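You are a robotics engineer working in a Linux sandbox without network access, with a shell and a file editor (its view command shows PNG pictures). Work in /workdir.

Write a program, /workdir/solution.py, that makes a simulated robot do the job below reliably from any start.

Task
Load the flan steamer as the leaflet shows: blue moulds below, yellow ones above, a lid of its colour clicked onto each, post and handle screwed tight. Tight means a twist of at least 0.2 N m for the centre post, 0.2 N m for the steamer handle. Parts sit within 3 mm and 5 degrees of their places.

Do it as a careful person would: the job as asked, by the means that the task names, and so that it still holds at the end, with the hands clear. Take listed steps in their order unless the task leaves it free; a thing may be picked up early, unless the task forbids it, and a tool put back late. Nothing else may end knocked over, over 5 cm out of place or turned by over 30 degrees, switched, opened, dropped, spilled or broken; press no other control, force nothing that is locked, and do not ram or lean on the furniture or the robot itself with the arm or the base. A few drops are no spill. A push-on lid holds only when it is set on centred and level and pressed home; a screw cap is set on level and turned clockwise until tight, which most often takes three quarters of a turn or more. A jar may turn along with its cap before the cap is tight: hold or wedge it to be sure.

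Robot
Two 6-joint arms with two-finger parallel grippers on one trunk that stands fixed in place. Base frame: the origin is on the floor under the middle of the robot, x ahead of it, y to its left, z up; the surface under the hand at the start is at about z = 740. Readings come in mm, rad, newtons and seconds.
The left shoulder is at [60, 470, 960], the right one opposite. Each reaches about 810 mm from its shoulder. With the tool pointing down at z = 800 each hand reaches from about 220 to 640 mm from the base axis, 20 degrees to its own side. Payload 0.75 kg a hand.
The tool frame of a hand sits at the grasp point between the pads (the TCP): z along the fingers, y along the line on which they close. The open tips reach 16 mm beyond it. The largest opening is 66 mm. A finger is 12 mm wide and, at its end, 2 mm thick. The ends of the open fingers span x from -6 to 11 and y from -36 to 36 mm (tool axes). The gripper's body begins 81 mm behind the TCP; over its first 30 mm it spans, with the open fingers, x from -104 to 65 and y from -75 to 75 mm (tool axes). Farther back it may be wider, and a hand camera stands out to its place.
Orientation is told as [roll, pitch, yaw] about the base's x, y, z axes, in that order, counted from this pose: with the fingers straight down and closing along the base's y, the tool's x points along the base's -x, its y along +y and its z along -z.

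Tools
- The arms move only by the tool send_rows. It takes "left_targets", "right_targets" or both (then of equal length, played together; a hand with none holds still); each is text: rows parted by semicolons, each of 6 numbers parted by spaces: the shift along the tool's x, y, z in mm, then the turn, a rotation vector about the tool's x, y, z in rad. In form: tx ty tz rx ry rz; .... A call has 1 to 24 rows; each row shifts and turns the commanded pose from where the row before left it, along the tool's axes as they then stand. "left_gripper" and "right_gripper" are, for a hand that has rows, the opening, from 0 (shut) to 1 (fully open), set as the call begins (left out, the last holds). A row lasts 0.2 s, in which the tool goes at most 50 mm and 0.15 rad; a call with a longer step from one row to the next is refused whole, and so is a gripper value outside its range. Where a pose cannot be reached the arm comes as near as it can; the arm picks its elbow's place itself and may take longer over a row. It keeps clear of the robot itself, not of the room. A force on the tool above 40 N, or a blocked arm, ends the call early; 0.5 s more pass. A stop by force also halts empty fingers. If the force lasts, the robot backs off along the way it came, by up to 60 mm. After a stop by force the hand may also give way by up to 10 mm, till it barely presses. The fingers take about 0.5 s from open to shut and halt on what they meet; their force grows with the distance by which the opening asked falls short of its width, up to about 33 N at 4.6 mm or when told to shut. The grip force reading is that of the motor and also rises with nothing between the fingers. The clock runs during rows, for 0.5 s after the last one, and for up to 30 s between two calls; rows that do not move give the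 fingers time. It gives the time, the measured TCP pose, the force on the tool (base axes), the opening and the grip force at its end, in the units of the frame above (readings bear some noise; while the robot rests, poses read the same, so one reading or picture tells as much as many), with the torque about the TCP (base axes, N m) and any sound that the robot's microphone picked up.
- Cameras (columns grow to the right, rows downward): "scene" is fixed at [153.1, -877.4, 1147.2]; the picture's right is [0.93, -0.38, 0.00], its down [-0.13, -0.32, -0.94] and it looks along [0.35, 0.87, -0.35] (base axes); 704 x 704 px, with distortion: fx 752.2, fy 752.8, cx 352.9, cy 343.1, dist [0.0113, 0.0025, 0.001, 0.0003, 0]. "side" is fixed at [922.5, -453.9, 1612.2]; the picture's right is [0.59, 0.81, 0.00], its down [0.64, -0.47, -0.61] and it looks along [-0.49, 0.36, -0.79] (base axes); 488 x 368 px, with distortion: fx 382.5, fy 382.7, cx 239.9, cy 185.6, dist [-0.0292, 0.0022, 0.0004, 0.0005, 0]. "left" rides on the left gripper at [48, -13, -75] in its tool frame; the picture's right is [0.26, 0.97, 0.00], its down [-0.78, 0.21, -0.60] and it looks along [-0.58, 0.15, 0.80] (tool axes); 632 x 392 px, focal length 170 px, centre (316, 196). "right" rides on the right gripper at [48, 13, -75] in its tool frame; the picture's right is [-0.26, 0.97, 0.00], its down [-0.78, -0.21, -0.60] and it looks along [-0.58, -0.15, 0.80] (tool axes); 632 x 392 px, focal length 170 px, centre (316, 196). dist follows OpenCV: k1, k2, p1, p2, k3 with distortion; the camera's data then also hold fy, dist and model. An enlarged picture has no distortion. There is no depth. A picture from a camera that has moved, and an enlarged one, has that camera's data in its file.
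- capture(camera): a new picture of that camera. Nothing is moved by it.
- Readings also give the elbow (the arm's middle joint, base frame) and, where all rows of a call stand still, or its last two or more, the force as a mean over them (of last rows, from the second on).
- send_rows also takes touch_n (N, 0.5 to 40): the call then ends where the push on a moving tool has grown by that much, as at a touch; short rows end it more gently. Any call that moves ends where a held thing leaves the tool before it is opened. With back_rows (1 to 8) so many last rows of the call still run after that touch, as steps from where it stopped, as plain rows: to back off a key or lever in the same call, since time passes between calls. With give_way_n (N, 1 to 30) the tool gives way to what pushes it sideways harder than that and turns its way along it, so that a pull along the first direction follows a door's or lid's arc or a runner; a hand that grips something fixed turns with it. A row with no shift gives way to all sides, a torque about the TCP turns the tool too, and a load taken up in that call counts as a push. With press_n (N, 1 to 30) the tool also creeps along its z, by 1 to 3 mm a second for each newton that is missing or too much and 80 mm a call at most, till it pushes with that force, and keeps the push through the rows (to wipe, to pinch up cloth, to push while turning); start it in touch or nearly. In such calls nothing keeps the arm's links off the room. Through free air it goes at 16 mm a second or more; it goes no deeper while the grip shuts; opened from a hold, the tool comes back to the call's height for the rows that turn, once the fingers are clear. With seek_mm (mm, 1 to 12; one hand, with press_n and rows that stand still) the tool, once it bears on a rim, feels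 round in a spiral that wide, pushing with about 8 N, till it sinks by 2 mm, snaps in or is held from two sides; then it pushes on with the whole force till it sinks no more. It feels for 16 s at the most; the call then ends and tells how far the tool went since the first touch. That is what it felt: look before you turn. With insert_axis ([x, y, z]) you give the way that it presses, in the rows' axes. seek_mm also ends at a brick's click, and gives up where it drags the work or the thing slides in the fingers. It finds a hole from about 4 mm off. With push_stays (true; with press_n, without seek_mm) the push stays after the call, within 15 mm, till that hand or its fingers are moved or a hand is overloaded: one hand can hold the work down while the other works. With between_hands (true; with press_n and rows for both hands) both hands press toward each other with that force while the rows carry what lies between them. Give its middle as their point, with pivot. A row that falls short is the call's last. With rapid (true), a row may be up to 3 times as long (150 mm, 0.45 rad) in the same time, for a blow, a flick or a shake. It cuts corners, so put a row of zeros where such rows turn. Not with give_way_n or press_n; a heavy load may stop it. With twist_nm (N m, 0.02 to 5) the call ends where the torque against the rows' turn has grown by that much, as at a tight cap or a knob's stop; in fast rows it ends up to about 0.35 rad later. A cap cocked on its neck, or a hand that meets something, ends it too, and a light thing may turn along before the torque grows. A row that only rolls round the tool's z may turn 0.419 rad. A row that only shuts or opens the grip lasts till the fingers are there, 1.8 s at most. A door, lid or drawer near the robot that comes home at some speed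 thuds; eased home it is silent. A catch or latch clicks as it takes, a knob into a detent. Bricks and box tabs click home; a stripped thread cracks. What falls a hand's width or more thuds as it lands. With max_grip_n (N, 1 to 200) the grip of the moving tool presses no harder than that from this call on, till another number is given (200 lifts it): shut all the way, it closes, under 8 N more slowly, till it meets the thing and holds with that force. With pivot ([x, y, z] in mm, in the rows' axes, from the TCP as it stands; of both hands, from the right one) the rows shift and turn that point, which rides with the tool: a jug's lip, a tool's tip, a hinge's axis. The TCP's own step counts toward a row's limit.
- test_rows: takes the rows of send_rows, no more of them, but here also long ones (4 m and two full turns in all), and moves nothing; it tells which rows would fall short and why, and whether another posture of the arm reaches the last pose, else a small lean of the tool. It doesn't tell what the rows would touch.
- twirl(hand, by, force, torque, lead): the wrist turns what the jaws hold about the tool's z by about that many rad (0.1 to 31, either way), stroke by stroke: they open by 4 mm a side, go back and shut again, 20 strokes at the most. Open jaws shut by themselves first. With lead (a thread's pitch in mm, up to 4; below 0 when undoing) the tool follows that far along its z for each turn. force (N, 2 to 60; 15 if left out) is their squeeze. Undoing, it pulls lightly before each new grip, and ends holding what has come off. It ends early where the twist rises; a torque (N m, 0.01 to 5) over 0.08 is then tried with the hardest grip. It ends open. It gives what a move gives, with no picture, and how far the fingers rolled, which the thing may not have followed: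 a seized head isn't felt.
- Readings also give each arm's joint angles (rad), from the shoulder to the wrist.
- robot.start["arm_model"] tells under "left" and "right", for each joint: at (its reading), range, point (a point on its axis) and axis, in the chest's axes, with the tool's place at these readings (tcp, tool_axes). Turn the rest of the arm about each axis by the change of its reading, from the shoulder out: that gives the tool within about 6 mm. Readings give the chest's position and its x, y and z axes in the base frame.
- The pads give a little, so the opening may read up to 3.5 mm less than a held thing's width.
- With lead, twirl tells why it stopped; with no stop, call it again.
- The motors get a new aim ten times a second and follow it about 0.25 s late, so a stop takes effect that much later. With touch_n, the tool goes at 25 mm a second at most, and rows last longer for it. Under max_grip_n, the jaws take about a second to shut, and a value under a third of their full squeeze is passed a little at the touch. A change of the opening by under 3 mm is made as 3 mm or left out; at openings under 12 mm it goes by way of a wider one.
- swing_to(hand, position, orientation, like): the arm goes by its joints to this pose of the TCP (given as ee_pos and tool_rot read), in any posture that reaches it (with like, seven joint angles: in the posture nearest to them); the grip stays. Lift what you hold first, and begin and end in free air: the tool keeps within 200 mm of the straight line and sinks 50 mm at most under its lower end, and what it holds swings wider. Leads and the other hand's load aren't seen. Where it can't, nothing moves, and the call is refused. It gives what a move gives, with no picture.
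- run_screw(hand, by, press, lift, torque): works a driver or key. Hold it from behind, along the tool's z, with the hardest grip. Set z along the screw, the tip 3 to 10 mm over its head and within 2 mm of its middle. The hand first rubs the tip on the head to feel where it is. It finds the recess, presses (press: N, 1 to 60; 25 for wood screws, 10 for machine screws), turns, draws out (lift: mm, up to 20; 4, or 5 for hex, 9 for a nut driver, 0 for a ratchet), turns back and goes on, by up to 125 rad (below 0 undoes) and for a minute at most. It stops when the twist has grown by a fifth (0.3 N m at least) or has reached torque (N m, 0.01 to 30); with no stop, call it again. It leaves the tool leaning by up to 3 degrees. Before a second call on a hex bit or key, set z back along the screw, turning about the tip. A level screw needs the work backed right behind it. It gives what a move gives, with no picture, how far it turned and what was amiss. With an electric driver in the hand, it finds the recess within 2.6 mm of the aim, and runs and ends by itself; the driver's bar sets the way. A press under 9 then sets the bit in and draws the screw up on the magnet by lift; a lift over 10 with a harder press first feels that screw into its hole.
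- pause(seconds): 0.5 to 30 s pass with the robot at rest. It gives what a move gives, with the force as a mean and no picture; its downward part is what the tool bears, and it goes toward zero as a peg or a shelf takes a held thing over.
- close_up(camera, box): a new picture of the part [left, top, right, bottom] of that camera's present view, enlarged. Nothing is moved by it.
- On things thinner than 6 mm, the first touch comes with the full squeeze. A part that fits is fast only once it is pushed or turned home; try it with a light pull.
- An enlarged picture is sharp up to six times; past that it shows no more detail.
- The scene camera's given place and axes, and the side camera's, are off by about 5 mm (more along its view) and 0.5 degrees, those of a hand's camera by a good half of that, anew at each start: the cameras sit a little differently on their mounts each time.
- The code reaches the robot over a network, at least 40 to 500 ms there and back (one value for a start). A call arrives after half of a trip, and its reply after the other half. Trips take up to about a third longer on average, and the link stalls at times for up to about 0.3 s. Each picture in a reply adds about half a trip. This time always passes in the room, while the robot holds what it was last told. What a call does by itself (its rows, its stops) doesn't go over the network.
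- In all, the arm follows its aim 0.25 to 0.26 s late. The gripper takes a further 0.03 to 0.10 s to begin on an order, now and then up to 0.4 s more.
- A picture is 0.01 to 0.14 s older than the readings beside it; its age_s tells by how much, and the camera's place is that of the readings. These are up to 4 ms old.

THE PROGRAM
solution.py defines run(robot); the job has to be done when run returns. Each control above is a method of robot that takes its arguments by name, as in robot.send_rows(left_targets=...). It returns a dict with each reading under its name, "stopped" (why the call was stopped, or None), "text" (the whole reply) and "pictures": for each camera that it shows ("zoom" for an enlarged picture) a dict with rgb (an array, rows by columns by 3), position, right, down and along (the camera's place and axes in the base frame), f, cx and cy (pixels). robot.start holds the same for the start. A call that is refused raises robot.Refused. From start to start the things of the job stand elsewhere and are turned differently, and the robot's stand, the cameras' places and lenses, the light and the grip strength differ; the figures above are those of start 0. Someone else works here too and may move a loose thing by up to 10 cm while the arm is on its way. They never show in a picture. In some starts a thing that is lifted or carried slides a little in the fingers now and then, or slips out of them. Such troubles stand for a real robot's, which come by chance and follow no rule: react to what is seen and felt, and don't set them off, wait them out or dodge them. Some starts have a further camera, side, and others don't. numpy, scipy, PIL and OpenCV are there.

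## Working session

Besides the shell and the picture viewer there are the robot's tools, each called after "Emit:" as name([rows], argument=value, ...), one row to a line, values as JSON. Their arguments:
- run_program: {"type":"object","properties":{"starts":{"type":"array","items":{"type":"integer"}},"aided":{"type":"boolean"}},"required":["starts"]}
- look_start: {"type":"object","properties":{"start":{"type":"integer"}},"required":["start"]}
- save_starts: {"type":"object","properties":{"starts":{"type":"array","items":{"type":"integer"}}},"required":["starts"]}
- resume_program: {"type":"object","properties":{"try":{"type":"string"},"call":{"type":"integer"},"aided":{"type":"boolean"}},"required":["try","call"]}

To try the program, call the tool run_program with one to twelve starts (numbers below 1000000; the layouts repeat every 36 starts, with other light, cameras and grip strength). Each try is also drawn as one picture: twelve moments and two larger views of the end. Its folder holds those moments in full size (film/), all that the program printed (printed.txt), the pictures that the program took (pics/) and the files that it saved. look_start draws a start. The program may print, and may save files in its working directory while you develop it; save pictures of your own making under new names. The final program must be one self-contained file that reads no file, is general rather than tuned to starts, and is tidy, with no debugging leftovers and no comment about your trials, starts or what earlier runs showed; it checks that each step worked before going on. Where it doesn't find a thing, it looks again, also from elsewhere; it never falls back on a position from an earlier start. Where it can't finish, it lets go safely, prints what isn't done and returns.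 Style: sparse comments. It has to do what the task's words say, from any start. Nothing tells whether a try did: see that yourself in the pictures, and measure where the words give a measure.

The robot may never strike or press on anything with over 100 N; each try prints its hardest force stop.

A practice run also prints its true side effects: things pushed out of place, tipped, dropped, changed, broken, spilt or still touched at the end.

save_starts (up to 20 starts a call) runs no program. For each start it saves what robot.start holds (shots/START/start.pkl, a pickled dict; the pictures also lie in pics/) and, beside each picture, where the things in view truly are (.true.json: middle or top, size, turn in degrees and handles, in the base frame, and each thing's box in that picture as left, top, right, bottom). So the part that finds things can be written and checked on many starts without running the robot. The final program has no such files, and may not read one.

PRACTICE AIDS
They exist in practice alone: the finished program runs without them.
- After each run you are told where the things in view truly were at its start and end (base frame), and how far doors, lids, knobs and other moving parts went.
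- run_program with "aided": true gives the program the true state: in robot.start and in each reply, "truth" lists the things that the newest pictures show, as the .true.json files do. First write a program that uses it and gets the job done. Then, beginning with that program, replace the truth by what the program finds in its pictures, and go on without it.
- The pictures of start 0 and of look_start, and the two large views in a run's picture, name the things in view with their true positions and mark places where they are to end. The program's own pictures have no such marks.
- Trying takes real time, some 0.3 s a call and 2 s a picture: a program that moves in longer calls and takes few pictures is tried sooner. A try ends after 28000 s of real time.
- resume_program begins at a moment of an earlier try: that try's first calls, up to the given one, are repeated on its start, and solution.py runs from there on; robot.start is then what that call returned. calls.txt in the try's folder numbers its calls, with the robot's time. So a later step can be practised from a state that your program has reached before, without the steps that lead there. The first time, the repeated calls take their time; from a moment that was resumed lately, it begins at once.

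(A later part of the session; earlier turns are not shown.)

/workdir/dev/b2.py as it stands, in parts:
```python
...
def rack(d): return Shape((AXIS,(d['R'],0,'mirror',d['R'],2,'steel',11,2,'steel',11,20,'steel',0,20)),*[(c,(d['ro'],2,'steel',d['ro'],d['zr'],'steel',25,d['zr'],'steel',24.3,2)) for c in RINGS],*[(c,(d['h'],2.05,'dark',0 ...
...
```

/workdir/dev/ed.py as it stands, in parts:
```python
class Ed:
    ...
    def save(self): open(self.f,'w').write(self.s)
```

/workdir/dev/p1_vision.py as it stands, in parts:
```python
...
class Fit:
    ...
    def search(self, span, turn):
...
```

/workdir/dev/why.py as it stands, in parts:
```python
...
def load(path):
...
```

View /workdir/dev/m2.png

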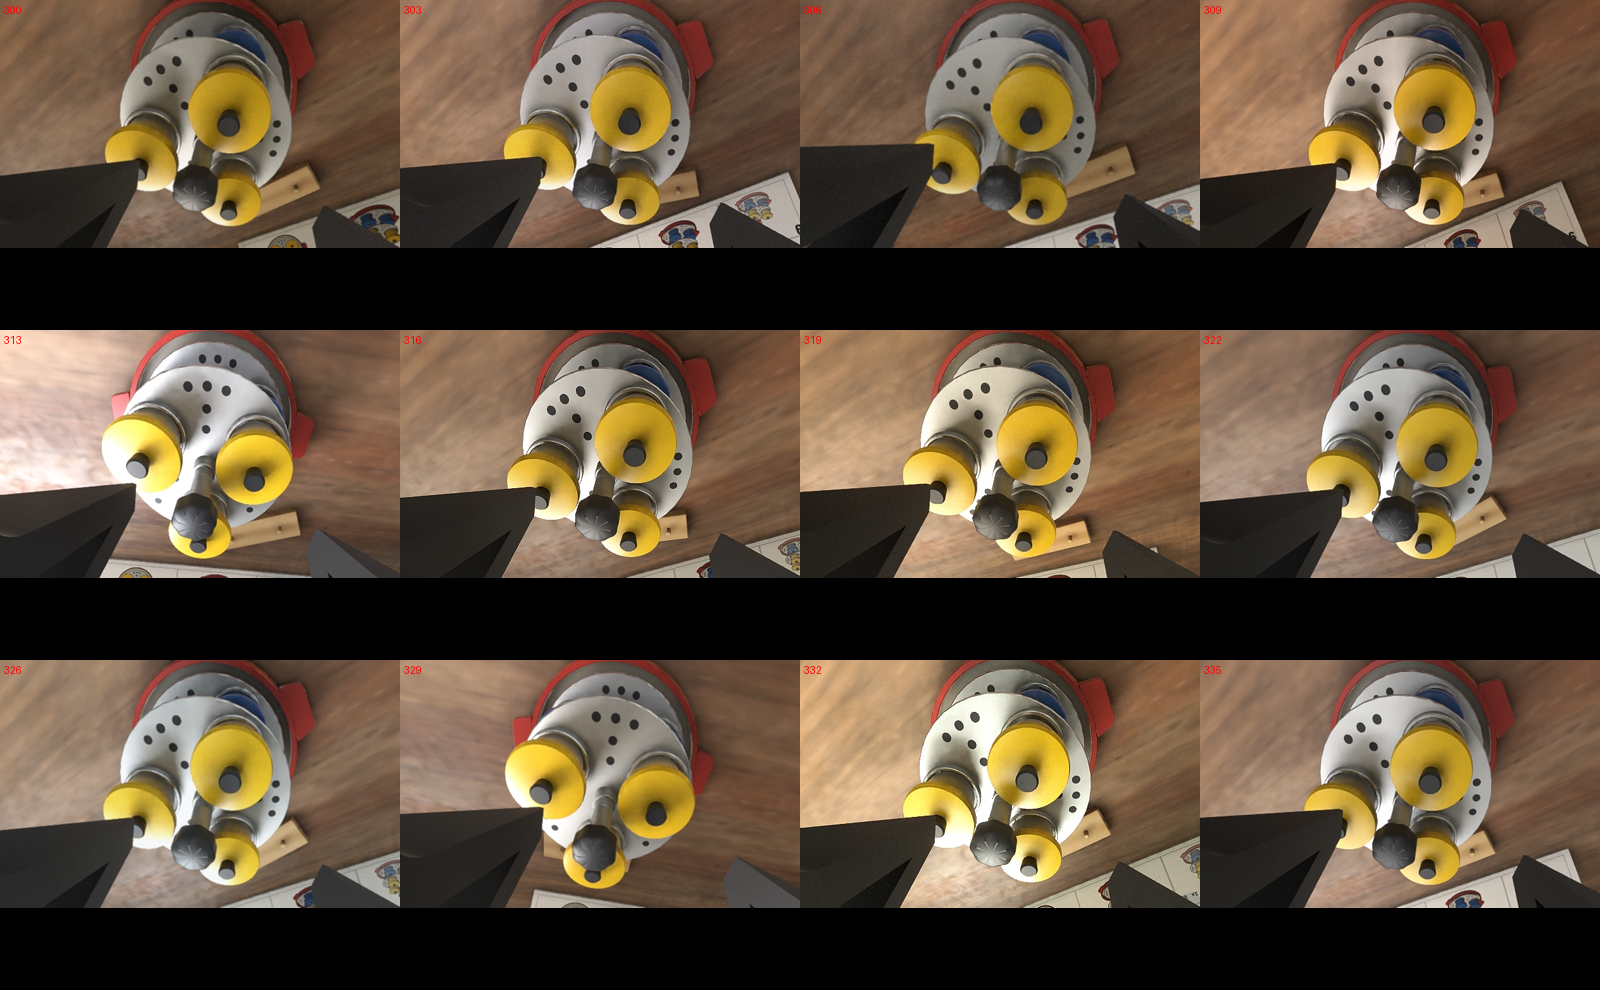

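```bash
cd /workdir/dev; grep -n "RING_RADIUS" p1_vision.py | head -2; cat > meas052.py <<'E'
import numpy as np,re
R=float(re.search(r'RING_RADIUS',open('p1_vision.py').read()) and 0 or 0)
import importlib.util
sp=importlib.util.spec_from_file_location('s','/workdir/solution.py'); m=importlib.util.module_from_spec(sp); sp.loader.exec_module(m); R=m.RING_RADIUS
# pan xy yaw | low rack | up rack | low moulds | up moulds | post
D={300:((439,81,-90),(440,81,31),(440,81,29),[(490,81),(414,34),(412,125)],[(415,124),(489,80),(413,36)],(439,81)),
303:((440,79,-90),(441,79,31),(439,79,-91),[(415,122),(414,34),(491,78)],[(416,124),(490,79),(412,33)],(440,79)),
306:((438,82,-91),(439,82,31),(438,82,31),[(490,84),(412,36),(413,126)],[(488,83),(412,126),(412,35)],(438,82)),
309:((439,81,-90),(439,81,33),(438,80,-91),[(490,83),(415,35),(410,123)],[(414,127),(489,80),(412,35)],(439,81)),
313:((439,31,-90),(439,31,149),(439,30,-89),[(416,76),(413,-14),(490,31)],[(414,75),(490,32),(413,-15)],(439,31)),
316:((439,131,-91),(440,131,31),(440,131,31),[(414,175),(416,85),(490,131)],[(414,176),(490,131),(413,85)],(439,131)),
319:((487,131,-91),(487,131,151),(488,130,30),[(538,133),(462,84),(461,176)],[(463,175),(460,85),(538,131)],(487,131)),
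322:((488,131,-90),(488,129,-90),(489,131,31),[(462,85),(540,129),(463,174)],[(463,175),(539,130),(463,86)],(488,131)),
326:((439,81,-90),(440,81,30),(438,80,-91),[(489,80),(413,35),(414,125)],[(413,128),(489,80),(410,36)],(439,81)),
329:((438,82,-91),(438,81,-90),(438,81,-91),[(488,82),(412,36),(413,125)],[(413,125),(488,81),(410,36)],(438,82)),
332:((436,80,-92),(437,80,28),(438,80,28),[(414,125),(410,35),(488,78)],[(413,124),(487,79),(409,34)],(436,80)),
335:((436,80,-91),(437,81,29),(436,80,-92),[(486,79),(409,37),(410,124)],[(413,126),(487,78),(408,36)],(436,80))}
print('ring radius',R)
for s,(pan,lo,up,ml,mu,post) in D.items():
    o=[]
    for rack,ms in((lo,ml),(up,mu)):
        a=np.radians(rack[2]+90+np.array([0,120,240])); rings=np.c_[np.cos(a),np.sin(a)]*R+rack[:2]
        o+=[np.hypot(rack[0]-pan[0],rack[1]-pan[1]),(rack[2]-pan[2]+60)%120-60,max(np.linalg.norm(rings-p,axis=1).min() for p in ms)]
    print(s,np.round(o,1))
E
python meas052.py; cmp /workdir/solution.py /workdir/runs/052_start335/solution.py && echo same; grep -n "open(\|pickle\|truth\|#D\|log(\|import " /workdir/solution.py; grep -n "#" /workdir/solution.py | cut -c1-170; python -m pyflakes /workdir/solution.py 2>&1 | head
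```

```text
145:RING_RADIUS, PLATE, HUB = 52.0, 3.0, 20.0
147:RINGS = [polar(RING_RADIUS, a * DEG, PLATE) for a in (0, 120, 240)]
ring radius 52.0
300 [ 1.   1.   2.2  1.  -1.   3. ]
303 [ 1.   1.   2.8  1.  -1.   2.3]
306 [1.  2.  1.9 0.  2.  2. ]
309 [ 0.   3.   1.7  1.4 -1.   1.9]
313 [ 0.  -1.   2.3  1.   1.   1.8]
316 [1.  2.  2.2 1.  2.  2.2]
319 [0.  2.  1.5 1.4 1.  2.2]
322 [2.  0.  1.  1.  1.  2.8]
326 [ 1.   0.   3.2  1.4 -1.   2.5]
329 [1.  1.  2.2 1.  0.  2.2]
332 [1.  0.  1.7 2.  0.  3.1]
335 [ 1.4  0.   3.2  0.  -1.   1.4]
same
2:from itertools import chain, product
4:import cv2
5:import numpy as np
6:from numpy.linalg import inv
80:# Look of each material: log(R/G), log(B/G), and darkness.
186:        log = np.log(cv2.GaussianBlur(self.rgb, (0, 0), 0.6) + 12)
13:# ---------------------------------------------------------------- geometry
78:# ---------------------------------------------------------------- shapes of the parts
80:# Look of each material: log(R/G), log(B/G), and darkness.
167:# ---------------------------------------------------------------- pictures
414:# ---------------------------------------------------------------- the arms
418:PLINTH = np.array([185.0, TABLE + 80])  # x and z of the front edge of the robot's own stand
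707:        # The wrist's joints stick and slip, so small turns are left out and the others make up for them.
747:# ---------------------------------------------------------------- the things on the table
769:# What gives each kind away in a wide picture: a hue, as a ring or disc at some height.
773:         ("grey", (23, 31), MOULD_HEIGHT, [MOULD_KINDS["blue"]]),  # from above, only the rim shows
890:    # ---- travelling
934:        if apart(*corners) > 130:  # keep in front of the leaflet
958:    # ---- looking
1049:    # ---- searching
1229:# ---------------------------------------------------------------- the job
1239:TIGHT = 0.24  # N m, with some to spare
1240:FREE_RUN = 17.5  # rad of thread before a screw comes near its seat
1241:DRAG = 0.8 * DEG  # how far a rack turns along as the screw on it gets tight
1297:    # ---- planning
1307:        in_room = (body @ [1, 0, -0.4] + 0.4 * TABLE < max(pose[0, 3] + 20, 650)).all()  # the leaflet leans back
1372:    # ---- moving a thing
1386:        if arm.hand[2, 3] > (thing.pose @ grasp)[2, 3] + 6:  # the fingertips bear on something
1418:        elif search > 10 and self.pan_change(self.scene) > 0.08 * 3 ** self.alarms:  # a rack hides its seat
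1505:        inverted = lean_of(thing.pose) > 150 * DEG  # it is tipped over part of the way and falls the rest
1529:    # ---- the steps
1791:                if isinstance(trouble, Astray):  # the load waits to one side while the free hand finds the steamer
python3.13: No module named pyflakes
```

```bash
cd /workdir/dev; sed -n 140,166p p1_vision.py; ls /workdir/shots | head -40; f=$(ls /workdir/shots/*/pics/*scene*.true.json | head -1); python - <<E
import json
d=json.load(open("$f"))
d=d if isinstance(d,list) else d.get('things',d)
for t in d[:5]: print(t)
E
ls *.md *.txt notes* 2>/dev/null; grep -l "play" *.py | head -20
```

```text
                    tangents.append(np.tile((high - low) / np.linalg.norm(high - low), (n, 1)))
        return np.concatenate(points), np.concatenate(tangents)


AXIS = (0, 0)
RING_RADIUS, PLATE, HUB = 52.0, 3.0, 20.0
BOSS, POST_HEAD, STUD, MOULD_HEIGHT = 18.0, 68.0, 31.0, 45.0
RINGS = [polar(RING_RADIUS, a * DEG, PLATE) for a in (0, 120, 240)]
HOLES = [polar(r, (a + b) * DEG, PLATE) for a in (60, 180, 300)
         for r, b in ((35, 0), (52, 0), (69, 0), (69, 13), (69, -13))]
PAN = Shape((AXIS, (88, 0, "red", 97, 6, "red", 97, 23, "red", 96, 24, "red", 91.7, 24, "red", 91, 6, "cream",
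                    24, 6, "mirror", 22, BOSS, "steel", 4, BOSS, "mirror", 4, 47.8, "mirror", 3, 49, "steel", 0, 49)))
RACK = Shape((AXIS, (82, 0.8, "mirror", 82, PLATE, "steel", 11, PLATE, "steel", 11, HUB, "steel", 0, HUB)),
             *[(c, (27.5, PLATE, "steel", 27.5, 9, "steel", 24.8, 9, "steel", 24.3, PLATE)) for c in RINGS],
             *[(c, (3.9, PLATE + 0.05, "dark", 0, PLATE + 0.05)) for c in HOLES])
MOULDS = {colour: Shape((AXIS, (0, 0, colour, 21, 0, colour, 22.6, 2, colour, 27.6, 42.4, "mirror", 28, 42.4, "mirror",
                                28, MOULD_HEIGHT, "steel", 26.4, MOULD_HEIGHT, filling, 25.5, 36, filling, 0, 36)))
          for colour, filling in (("blue", "cocoa"), ("yellow", "custard"))}
LIDS = {colour: Shape((AXIS, (0, 0, colour, 31.3, 0, colour, 31.3, 5.8, colour, 30.4, 8.6, colour, 7, 10.5, "dark",
                              8.5, 22.5, "dark", 6.6, 24.9, "dark", 0, 24.9))) for colour in ("blue", "yellow")}
POST = Shape((AXIS, (9, 0, "mirror", 9, 52, "mirror", 14.7, 52, "mirror", 14.7, 67, "steel", 14.2, POST_HEAD, "steel",
                     4, POST_HEAD, "mirror", 4, 98, "mirror", 3, 99, "steel", 0, 99)))
HANDLE = Shape((AXIS, (9, 0, "mirror", 9, 49.5, "dark", 9.5, 49.5, "dark", 17.7, 56.3, "dark", 17.7, 70, "dark",
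                       12.4, 75, "dark", 0, 76)), slack=0.9)
STAND = Shape(*[((x, 0), (30, 0, "table", 30, 14, "table", 4, 14, "mirror", 4, 28, "steel", 0, 28)) for x in (0, 81)])


0
1
10
108
109
11
110
111
112
113
114
115
116
117
118
119
12
120
121
122
13
14
15
16
17
18
19
2
20
206
21
22
23
24
25
26
27
28
29
3
{'name': 'steamer pan', 'centre': [440.0, 80.0, 764.0], 'size': [232.0, 194.0, 49.0], 'yaw': -90.0, 'tilt': 0, 'foot_top_z': [740.0, 789.0], 'box': [216, 327, 354, 395]}
{'name': 'flan rack', 'centre': [510.0, 324.0, 750.0], 'size': [164.0, 165.0, 20.0], 'yaw': -89.0, 'tilt': 0, 'foot_top_z': [740.0, 760.0], 'box': [234, 296, 329, 328]}
{'name': 'flan mould', 'centre': [306.0, 184.0, 762.0], 'size': [56.0, 56.0, 45.0], 'yaw': -89.0, 'tilt': 0, 'foot_top_z': [740.0, 785.0], 'box': [157, 322, 196, 361]}
{'name': 'flan mould', 'centre': [312.0, -145.0, 762.0], 'size': [56.0, 56.0, 45.0], 'yaw': -89.0, 'tilt': 0, 'foot_top_z': [740.0, 785.0], 'box': [208, 409, 261, 459]}
{'name': 'flan mould', 'centre': [359.0, 421.0, 762.0], 'size': [56.0, 56.0, 45.0], 'yaw': -58.0, 'tilt': 0, 'foot_top_z': [740.0, 785.0], 'box': [167, 278, 199, 310]}
dry_after.txt
dry_before.txt
o1.txt
o2.txt
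o3.txt
dropper.py
e.py
p2_arm.py
p3_task.py
p3_v2.py
p4_job.py
p4_v2.py
rf.py
```

```bash
cd /workdir; ls runs | tr '\n' ' ' | cut -c1-3000; echo; cat dev/hooks.py | head -80; cat dev/dbg.py | head -60
```

```text
002_start0 003_start0 004_start0 005_start0 006_start0 007_start0 008_start0 009_start0 010_start0 011_start0 012_start0 012_start1 013_start0 014_start0 015_start0 016_start0 017_start0 018_start1 018_start9 019_start0 020_start0 020_start1 021_start0 021_start1 021_start2 021_start3 022_start1 022_start11 022_start14 022_start17 022_start2 022_start4 022_start6 022_start9 023_start0 023_start11 023_start14 023_start17 023_start3 023_start5 023_start6 023_start7 023_start8 023_start9 024_start11 025_start10 025_start12 025_start13 025_start15 025_start16 025_start18 025_start19 025_start2 026_start42 026_start46 026_start48 026_start49 026_start51 026_start52 026_start54 026_start55 027_start73 027_start74 027_start76 027_start78 027_start82 027_start85 027_start87 027_start88 029_start121 029_start20 029_start21 029_start22 029_start23 029_start24 029_start25 029_start46 029_start49 029_start54 029_start76 029_start78 031_start25 031_start45 031_start49 031_start59 031_start61 031_start76 031_start81 031_start97 032_start81 033_start76 034_start81 035_start81 036_start81 037_start145 037_start147 037_start149 037_start150 037_start153 037_start155 037_start158 037_start169 038_start26 038_start27 038_start28 038_start29 038_start30 038_start31 038_start32 038_start33 038_start34 038_start35 039_start25 039_start27 039_start28 039_start29 039_start30 039_start33 039_start34 040_start25 040_start26 040_start31 042_start26 042_start64 042_start70 043_start0 044_start26 044_start64 045_start26 046_start64 047_start172 047_start178 047_start200 047_start201 047_start206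 047_start216 047_start217 047_start225 047_start230 047_start235 047_start246 047_start249 048_start1 048_start11 048_start13 048_start15 048_start3 048_start5 048_start7 048_start9 050_start2 050_start4 050_start6 050_start7 051_start206 052_start300 052_start303 052_start306 052_start309 052_start313 052_start316 052_start319 052_start322 052_start326 052_start329 052_start332 052_start335 



import pickle, time
from PIL import Image
np.set_printoptions(linewidth=220, suppress=True, precision=1)
LOG = open("log.txt", "w")
COUNT = [0]


def log(*a, level=1):
    print(*[round(float(v), 2) if isinstance(v, (float, np.floating)) else v for v in a], file=LOG, flush=True)


def show(name, *fits):
    COUNT[0] += 1
    im = None
    for f in fits:
        im = overlay(f, None, im)
    cv2.putText(im, "%d %s " % (COUNT[0], name) + " ".join("%.2f/%d" % (f.share, f.count) for f in fits), (4, im.shape[0] - 6), 0, 0.5, (255, 255, 0))
    Image.fromarray(im).save("v%03d.jpg" % COUNT[0], quality=88)
    log("  v%03d" % COUNT[0], name, *["| %s lean %.1f yaw %.1f sh %.2f n %d" % (f.pose[:3, 3], lean_of(f.pose) / DEG, yaw_of(f.pose) / DEG, f.share, f.count) for f in fits])


FITS = []
_view_init, _fit_init, _show = View.__init__, Fit.__init__, show
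def _vi(self, picture, pose, hidden=()):
    _view_init(self, picture, pose, hidden); self.src = (list(picture["position"]), picture["f"], picture["cx"], picture["cy"]); self.hidden = hidden
def _fi(self, view, pose, parts, others=(), *a, **k):
    self.args = (pose, a, k, view.pose); _fit_init(self, view, pose, parts, others, *a, **k)
View.__init__, Fit.__init__ = _vi, _fi
def show(name, f):
    _show(name, f)
    nm = lambda L: [([k.name for k in ALL_KINDS() if k.shape is s][0], p) for s, p in L]
    with open("fits.pkl", "ab") as o:
        pickle.dump(dict(n=COUNT[0], name=name, src=f.view.src, hidden=f.view.hidden, args=f.args, parts=nm(f.parts), others=nm(f.others), pose=f.pose, share=f.share), o)


def snap(robot, name, centre, size=160, camera="scene"):
    p = robot.start["pictures"][camera]
    d = np.array(centre) - p["position"]
    z = d @ p["along"]
    u, v, h = p["cx"] + p["f"] * (d @ p["right"]) / z, p["cy"] + p["f"] * (d @ p["down"]) / z, p["f"] * size / z / 2
    r = robot.close_up(camera=camera, box=[int(u - h), int(v - h), int(u - h) + int(2 * h), int(v - h) + int(2 * h)])
    COUNT[0] += 1
    im = r["pictures"]["zoom"]["rgb"].copy()
    cv2.putText(im, "%d %s" % (COUNT[0], name), (4, 16), 0, 0.6, (255, 255, 0))
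    Image.fromarray(im).save("s%03d.jpg" % COUNT[0], quality=88)
    return r


RECORDS = []


def record(arm, r):
    extra = [l for l in r["text"].split("\n") if not l.startswith(("left_", "right_", "time", "chest", "left joints", "right joints", "truth"))]
    if extra and hasattr(arm, "aim"):
        log("  TEXT", r["time"], extra, [k for k in r if not k.startswith(("left", "right", "time", "chest")) and k not in ("text", "stopped", "pictures", "truth")])
    if hasattr(arm, "aim"):
        RECORDS.append((arm.name, r["time"], arm.q, arm.aim.copy(), arm.jacobian(arm.q, arm.fk(arm.q)[:3, 3]), r[arm.name + "_wrist_force"], r[arm.name + "_ft_torque"]))
        pickle.dump(RECORDS, open("records.pkl", "wb"))


class Counted:
    def __init__(self, robot, calls=0):
        self.inner, self.start, self.Refused, self.calls, self.spent = robot, robot.start, robot.Refused, calls, {}
        self.seen = []

    def __getattr__(self, name):
        def call(**kw):
            t = time.time()
            r = getattr(self.inner, name)(**kw)
            self.calls += 1
            if r.get("truth") and r.get("pictures"): self.seen = r["truth"]
            s = self.spent.setdefault(name, [0, 0]); s[0] += 1; s[1] += round(time.time() - t, 2)
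            return r
        return call


def plain(x, seen):
    """Object graph -> picklable data that names its classes."""
def overlay(fit, text='', im=None):
    v=fit.view
    if im is None:
        im=np.clip(v.rgb*1.15,0,255).astype(np.uint8)
        im[(v.free==0)&(np.indices(v.free.shape).sum(0)%6==0)]=(90,0,90)
    P,N,C=fit.edges()
    if len(P):
        uv=v.project(P); off=v.match(uv,N,C,3); sc=v.scale(P.mean(0))
        for (x,y),o,c in zip(uv,off,C):
            col=(255,0,0) if np.isnan(o) or abs(o)>max(1,0.3*sc) else (0,255,0) if c.any() else (0,255,255)
            cv2.rectangle(im,(int(x),int(y)),(int(x)+1,int(y)+1),col,-1)
    if text is not None:
        cv2.putText(im,'%s sh %.2f n %d'%(text,fit.share,fit.count),(4,im.shape[0]-6),0,0.45,(255,255,0))
    return im
```

```bash
cd /workdir/dev; cat >> meas052.py <<'E'
obs=[]
for s,(pan,lo,up,ml,mu,post) in D.items():
    for rack,ms in((lo,ml),(up,mu)):
        a=np.radians(rack[2]+90+np.array([0,120,240])); rings=np.c_[np.cos(a),np.sin(a)]*R+rack[:2]
        obs+=[np.linalg.norm(rings-p,axis=1).min() for p in ms]
obs=np.array(obs); print('observed',len(obs),'rms %.2f'%np.sqrt((obs**2).mean()),'pcts',np.percentile(obs,[25,50,75,90,100]).round(2),'over 3:',(obs>3.05).sum())
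rng=np.random.default_rng(0); n=200000
for p in (1.5,1.7,2.0,2.3,2.6,3.0):
    th=rng.uniform(0,7,n); ph=rng.uniform(0,7,n); dy=np.radians(rng.uniform(-.5,.5,n))*R
    e=np.c_[np.cos(th),np.sin(th)]*p+rng.uniform(-.5,.5,(n,2))+rng.uniform(-.5,.5,(n,2))+np.c_[np.cos(ph),np.sin(ph)]*dy[:,None]
    d=np.linalg.norm(e,axis=1); print('true offset',p,'reads',np.percentile(d,[25,50,75,90,99]).round(2),'expected over 3 in 72: %.1f'%(72*(d>3.05).mean()))
print('play from the shapes: %.1f'%(24.8-(22.6+4*5/40.4)))
E
python meas052.py | tail -8
```

```text
observed 72 rms 1.74 pcts [1.   1.46 2.05 2.52 3.19] over 3: 4
true offset 1.5 reads [1.27 1.57 1.88 2.14 2.54] expected over 3 in 72: 0.0
true offset 1.7 reads [1.45 1.76 2.07 2.33 2.74] expected over 3 in 72: 0.0
true offset 2.0 reads [1.74 2.05 2.36 2.63 3.03] expected over 3 in 72: 0.6
true offset 2.3 reads [2.04 2.35 2.66 2.93 3.32] expected over 3 in 72: 4.0
true offset 2.6 reads [2.33 2.64 2.95 3.22 3.62] expected over 3 in 72: 13.4
true offset 3.0 reads [2.72 3.03 3.35 3.62 4.02] expected over 3 in 72: 35.1
play from the shapes: 1.7
```

```bash
cd /workdir/dev; cat >> meas052.py <<'E'
print('---')
rows=[]
for s,(pan,lo,up,ml,mu,post) in D.items():
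    for lv,(rack,ms) in enumerate(((lo,ml),(up,mu))):
        a=np.radians(rack[2]+90+np.array([0,120,240])); U=np.c_[np.cos(a),np.sin(a)]; rings=U*R+rack[:2]
        for p in ms:
            k=np.linalg.norm(rings-p,axis=1).argmin(); e=p-rings[k]; y=np.radians(rack[2])
            rows.append((s,lv,rack[2],round(np.degrees(a[k])/120)%3,*e,e@U[k],U[k,0]*e[1]-U[k,1]*e[0],e@[np.cos(y),np.sin(y)],e@[-np.sin(y),np.cos(y)],np.hypot(*e)))
A=np.array(rows); np.set_printoptions(suppress=True,precision=2,linewidth=200)
print('mean base xy, radial, tangential, rack xy',A[:,4:10].mean(0),'sd',A[:,4:10].std(0))
for lv in (0,1):
    for k in range(3):
        B=A[(A[:,1]==lv)&(A[:,3]==k)]; print(lv,k,B[:,4:8].mean(0),B[:,4:8].std(0))
print(A[np.argsort(-A[:,-1])[:10]])
from PIL import Image,ImageDraw
im=Image.new('RGB',(1200,600),'white'); d=ImageDraw.Draw(im)
for j,c in enumerate((4,6)):
    for r in (1,2,3): d.ellipse([300+600*j-70*r,300-70*r,300+600*j+70*r,300+70*r],outline='grey')
    for row in A:
        x,y=300+600*j+70*row[c]+rng.normal(0,2),300-70*row[c+1]+rng.normal(0,2); d.ellipse([x-4,y-4,x+4,y+4],fill=('blue','orange')[int(row[1])])
im.save('m.png')
E
python meas052.py | sed -n '/---/,$p'; ls ../runs/052_start326/pics | tail -5; ls ../runs/052_start326/pics | grep -c true; grep -n "play" p2_arm.py p3_task.py p4_job.py
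```

```text
---
mean base xy, radial, tangential, rack xy [-0.54 -0.29 -0.61 -0.19 -0.77 -0.13] sd [1.28 1.   1.25 1.03 1.16 1.04]
0 0 [-1.57 -0.22 -1.57 -0.21] [0.87 0.99 0.87 0.98]
0 1 [ 0.42 -0.87 -0.96  0.07] [1.09 0.74 0.56 1.2 ]
0 2 [-0.35 -0.33  0.45 -0.15] [0.94 0.79 0.75 0.98]
1 0 [-1.74  0.29 -1.75  0.28] [0.72 0.9  0.72 0.88]
1 1 [ 0.83 -0.21 -0.6  -0.62] [0.74 1.33 1.1  1.05]
1 2 [-0.84 -0.42  0.78 -0.52] [0.73 0.79 0.76 0.77]
[[335.     0.    29.     0.    -2.99  -1.09  -2.97  -1.14  -3.15   0.5    3.19]
 [326.     0.    30.     0.    -3.    -1.    -3.    -1.    -3.1    0.63   3.16]
 [332.     1.    28.     0.    -2.97   0.81  -2.99   0.71  -2.24   2.11   3.08]
 [335.     0.    29.     1.    -1.79  -2.48  -1.3    2.77  -2.77  -1.3    3.06]
 [300.     1.    29.     0.    -2.99  -0.09  -2.99  -0.14  -2.66   1.37   2.99]
 [322.     1.    31.     0.    -1.99  -1.91  -2.03  -1.87  -2.69  -0.61   2.76]
 [303.     0.    31.     0.    -1.99  -1.91  -2.03  -1.87  -2.69  -0.61   2.76]
 [326.     1.   -91.     1.     0.21   2.52   2.1   -1.41  -2.52   0.17   2.53]
 [300.     1.    29.     1.     0.21  -2.48  -2.27   1.02  -1.02  -2.27   2.49]
 [332.     1.    28.     2.    -1.44  -1.9    2.38  -0.22  -2.17  -1.     2.39]]
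654_zoom.png
656_zoom.json
656_zoom.png
695_zoom.json
695_zoom.png
0
p2_arm.py:266:    def play(self, rows, width, **options):
p2_arm.py:312:        if self.play(rows + [np.zeros(6)], width, **options) and free:
p2_arm.py:321:        self.play([[0, 0, 0, 0, 0, angle / n]] * n + [np.zeros(6)], width, **options)
p3_task.py:269:        """Follows a mould or a screw within its play on the rack; tells how far it had moved."""
p3_task.py:273:        play = (apply(inv(rack.pose), fit.pose[:3, 3]) - thing.home) * [1, 1, 0]
p3_task.py:274:        shift = apply(rack.pose, thing.home + play / max(np.linalg.norm(play) / PLAY, 1)) - thing.at
p3_task.py:275:        log("   settle", thing.kind.name, play, shift, fit.share, fit.count)  #D
p4_job.py:397:        """Counts the thing as a part of the steamer; a mould has some play in its ring."""
p4_job.py:399:        play = (thing.at - pose[:3, 3]) * [1, 1, 0] * (thing.kind in MOULD_KINDS.values())
p4_job.py:401:        thing.pose = frame(play / max(np.linalg.norm(play) / PLAY, 1) - sunk) @ pose
```

View /workdir/dev/m.png

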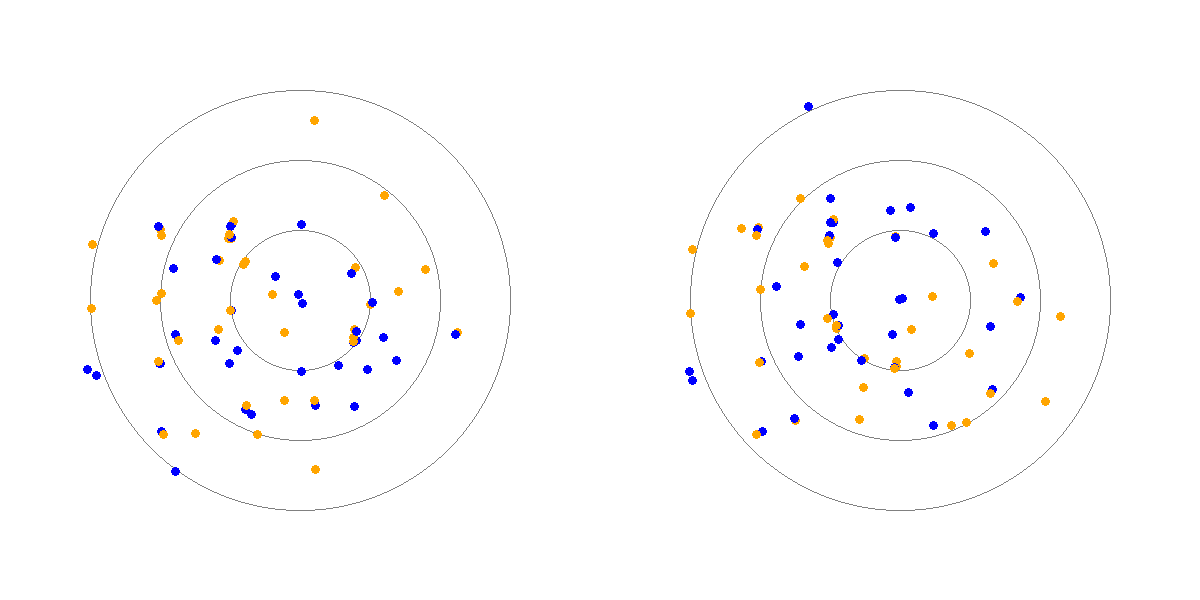

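```bash
cd /workdir/dev; cat >> meas052.py <<'E'
print('+++')
E=[]
for s,(pan,lo,up,ml,mu,post) in D.items():
    for rack in (lo,up):
        y=np.radians(rack[2]); e=np.subtract(rack[:2],post); E.append((rack[2],e@[np.cos(y),np.sin(y)],e@[-np.sin(y),np.cos(y)]))
E=np.array(E); print('rack middle minus post, in rack axes: mean',E[:,1:].mean(0),'+-',E[:,1:].std(0)/np.sqrt(len(E)))
for yaw in (30,-90,150): B=E[abs(E[:,0]-yaw)<10]; print(' yaw',yaw,len(B),B[:,1:].mean(0))
for yaw in (30,-90,150): B=A[abs(A[:,2]-yaw)<10]; print(' moulds, yaw',yaw,len(B),B[:,8:10].mean(0))
d=np.linalg.norm(A[:,8:10]+E[:,1:].mean(0),axis=1); print('corrected',np.percentile(d,[25,50,75,90,100]))
d=[]
for s,(pan,lo,up,ml,mu,post) in D.items():
    for rack,ms in((lo,ml),(up,mu)):
        a=np.radians(rack[2]+90+np.array([0,120,240])); rings=np.c_[np.cos(a),np.sin(a)]*R+post
        d+=[np.linalg.norm(rings-p,axis=1).min() for p in ms]
print('from the post axis',np.percentile(d,[25,50,75,90,100]))
E
python meas052.py | sed -n '/+++/,$p'; grep -n "^PLAY\|PLAY *=\|PLAY," p*_*.py | head -3
```

```text
+++
rack middle minus post, in rack axes: mean [ 0.76 -0.39] +- [0.11 0.09]
 yaw 30 14 [ 0.8  -0.46]
 yaw -90 8 [ 0.88 -0.37]
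 yaw 150 2 [0. 0.]
 moulds, yaw 30 42 [-1.12 -0.12]
 moulds, yaw -90 24 [-0.29 -0.13]
 moulds, yaw 150 6 [-0.29 -0.17]
corrected [1.1  1.46 2.04 2.32 2.68]
from the post axis [0.99 1.63 1.99 2.27 2.76]
p3_task.py:23:ARM_SPAN, PLAY = 755.0, 1.8
p3_task.py:274:        shift = apply(rack.pose, thing.home + play / max(np.linalg.norm(play) / PLAY, 1)) - thing.at
p3_v2.py:21:ARM_SPAN, PLAY = 755.0, 1.8
```

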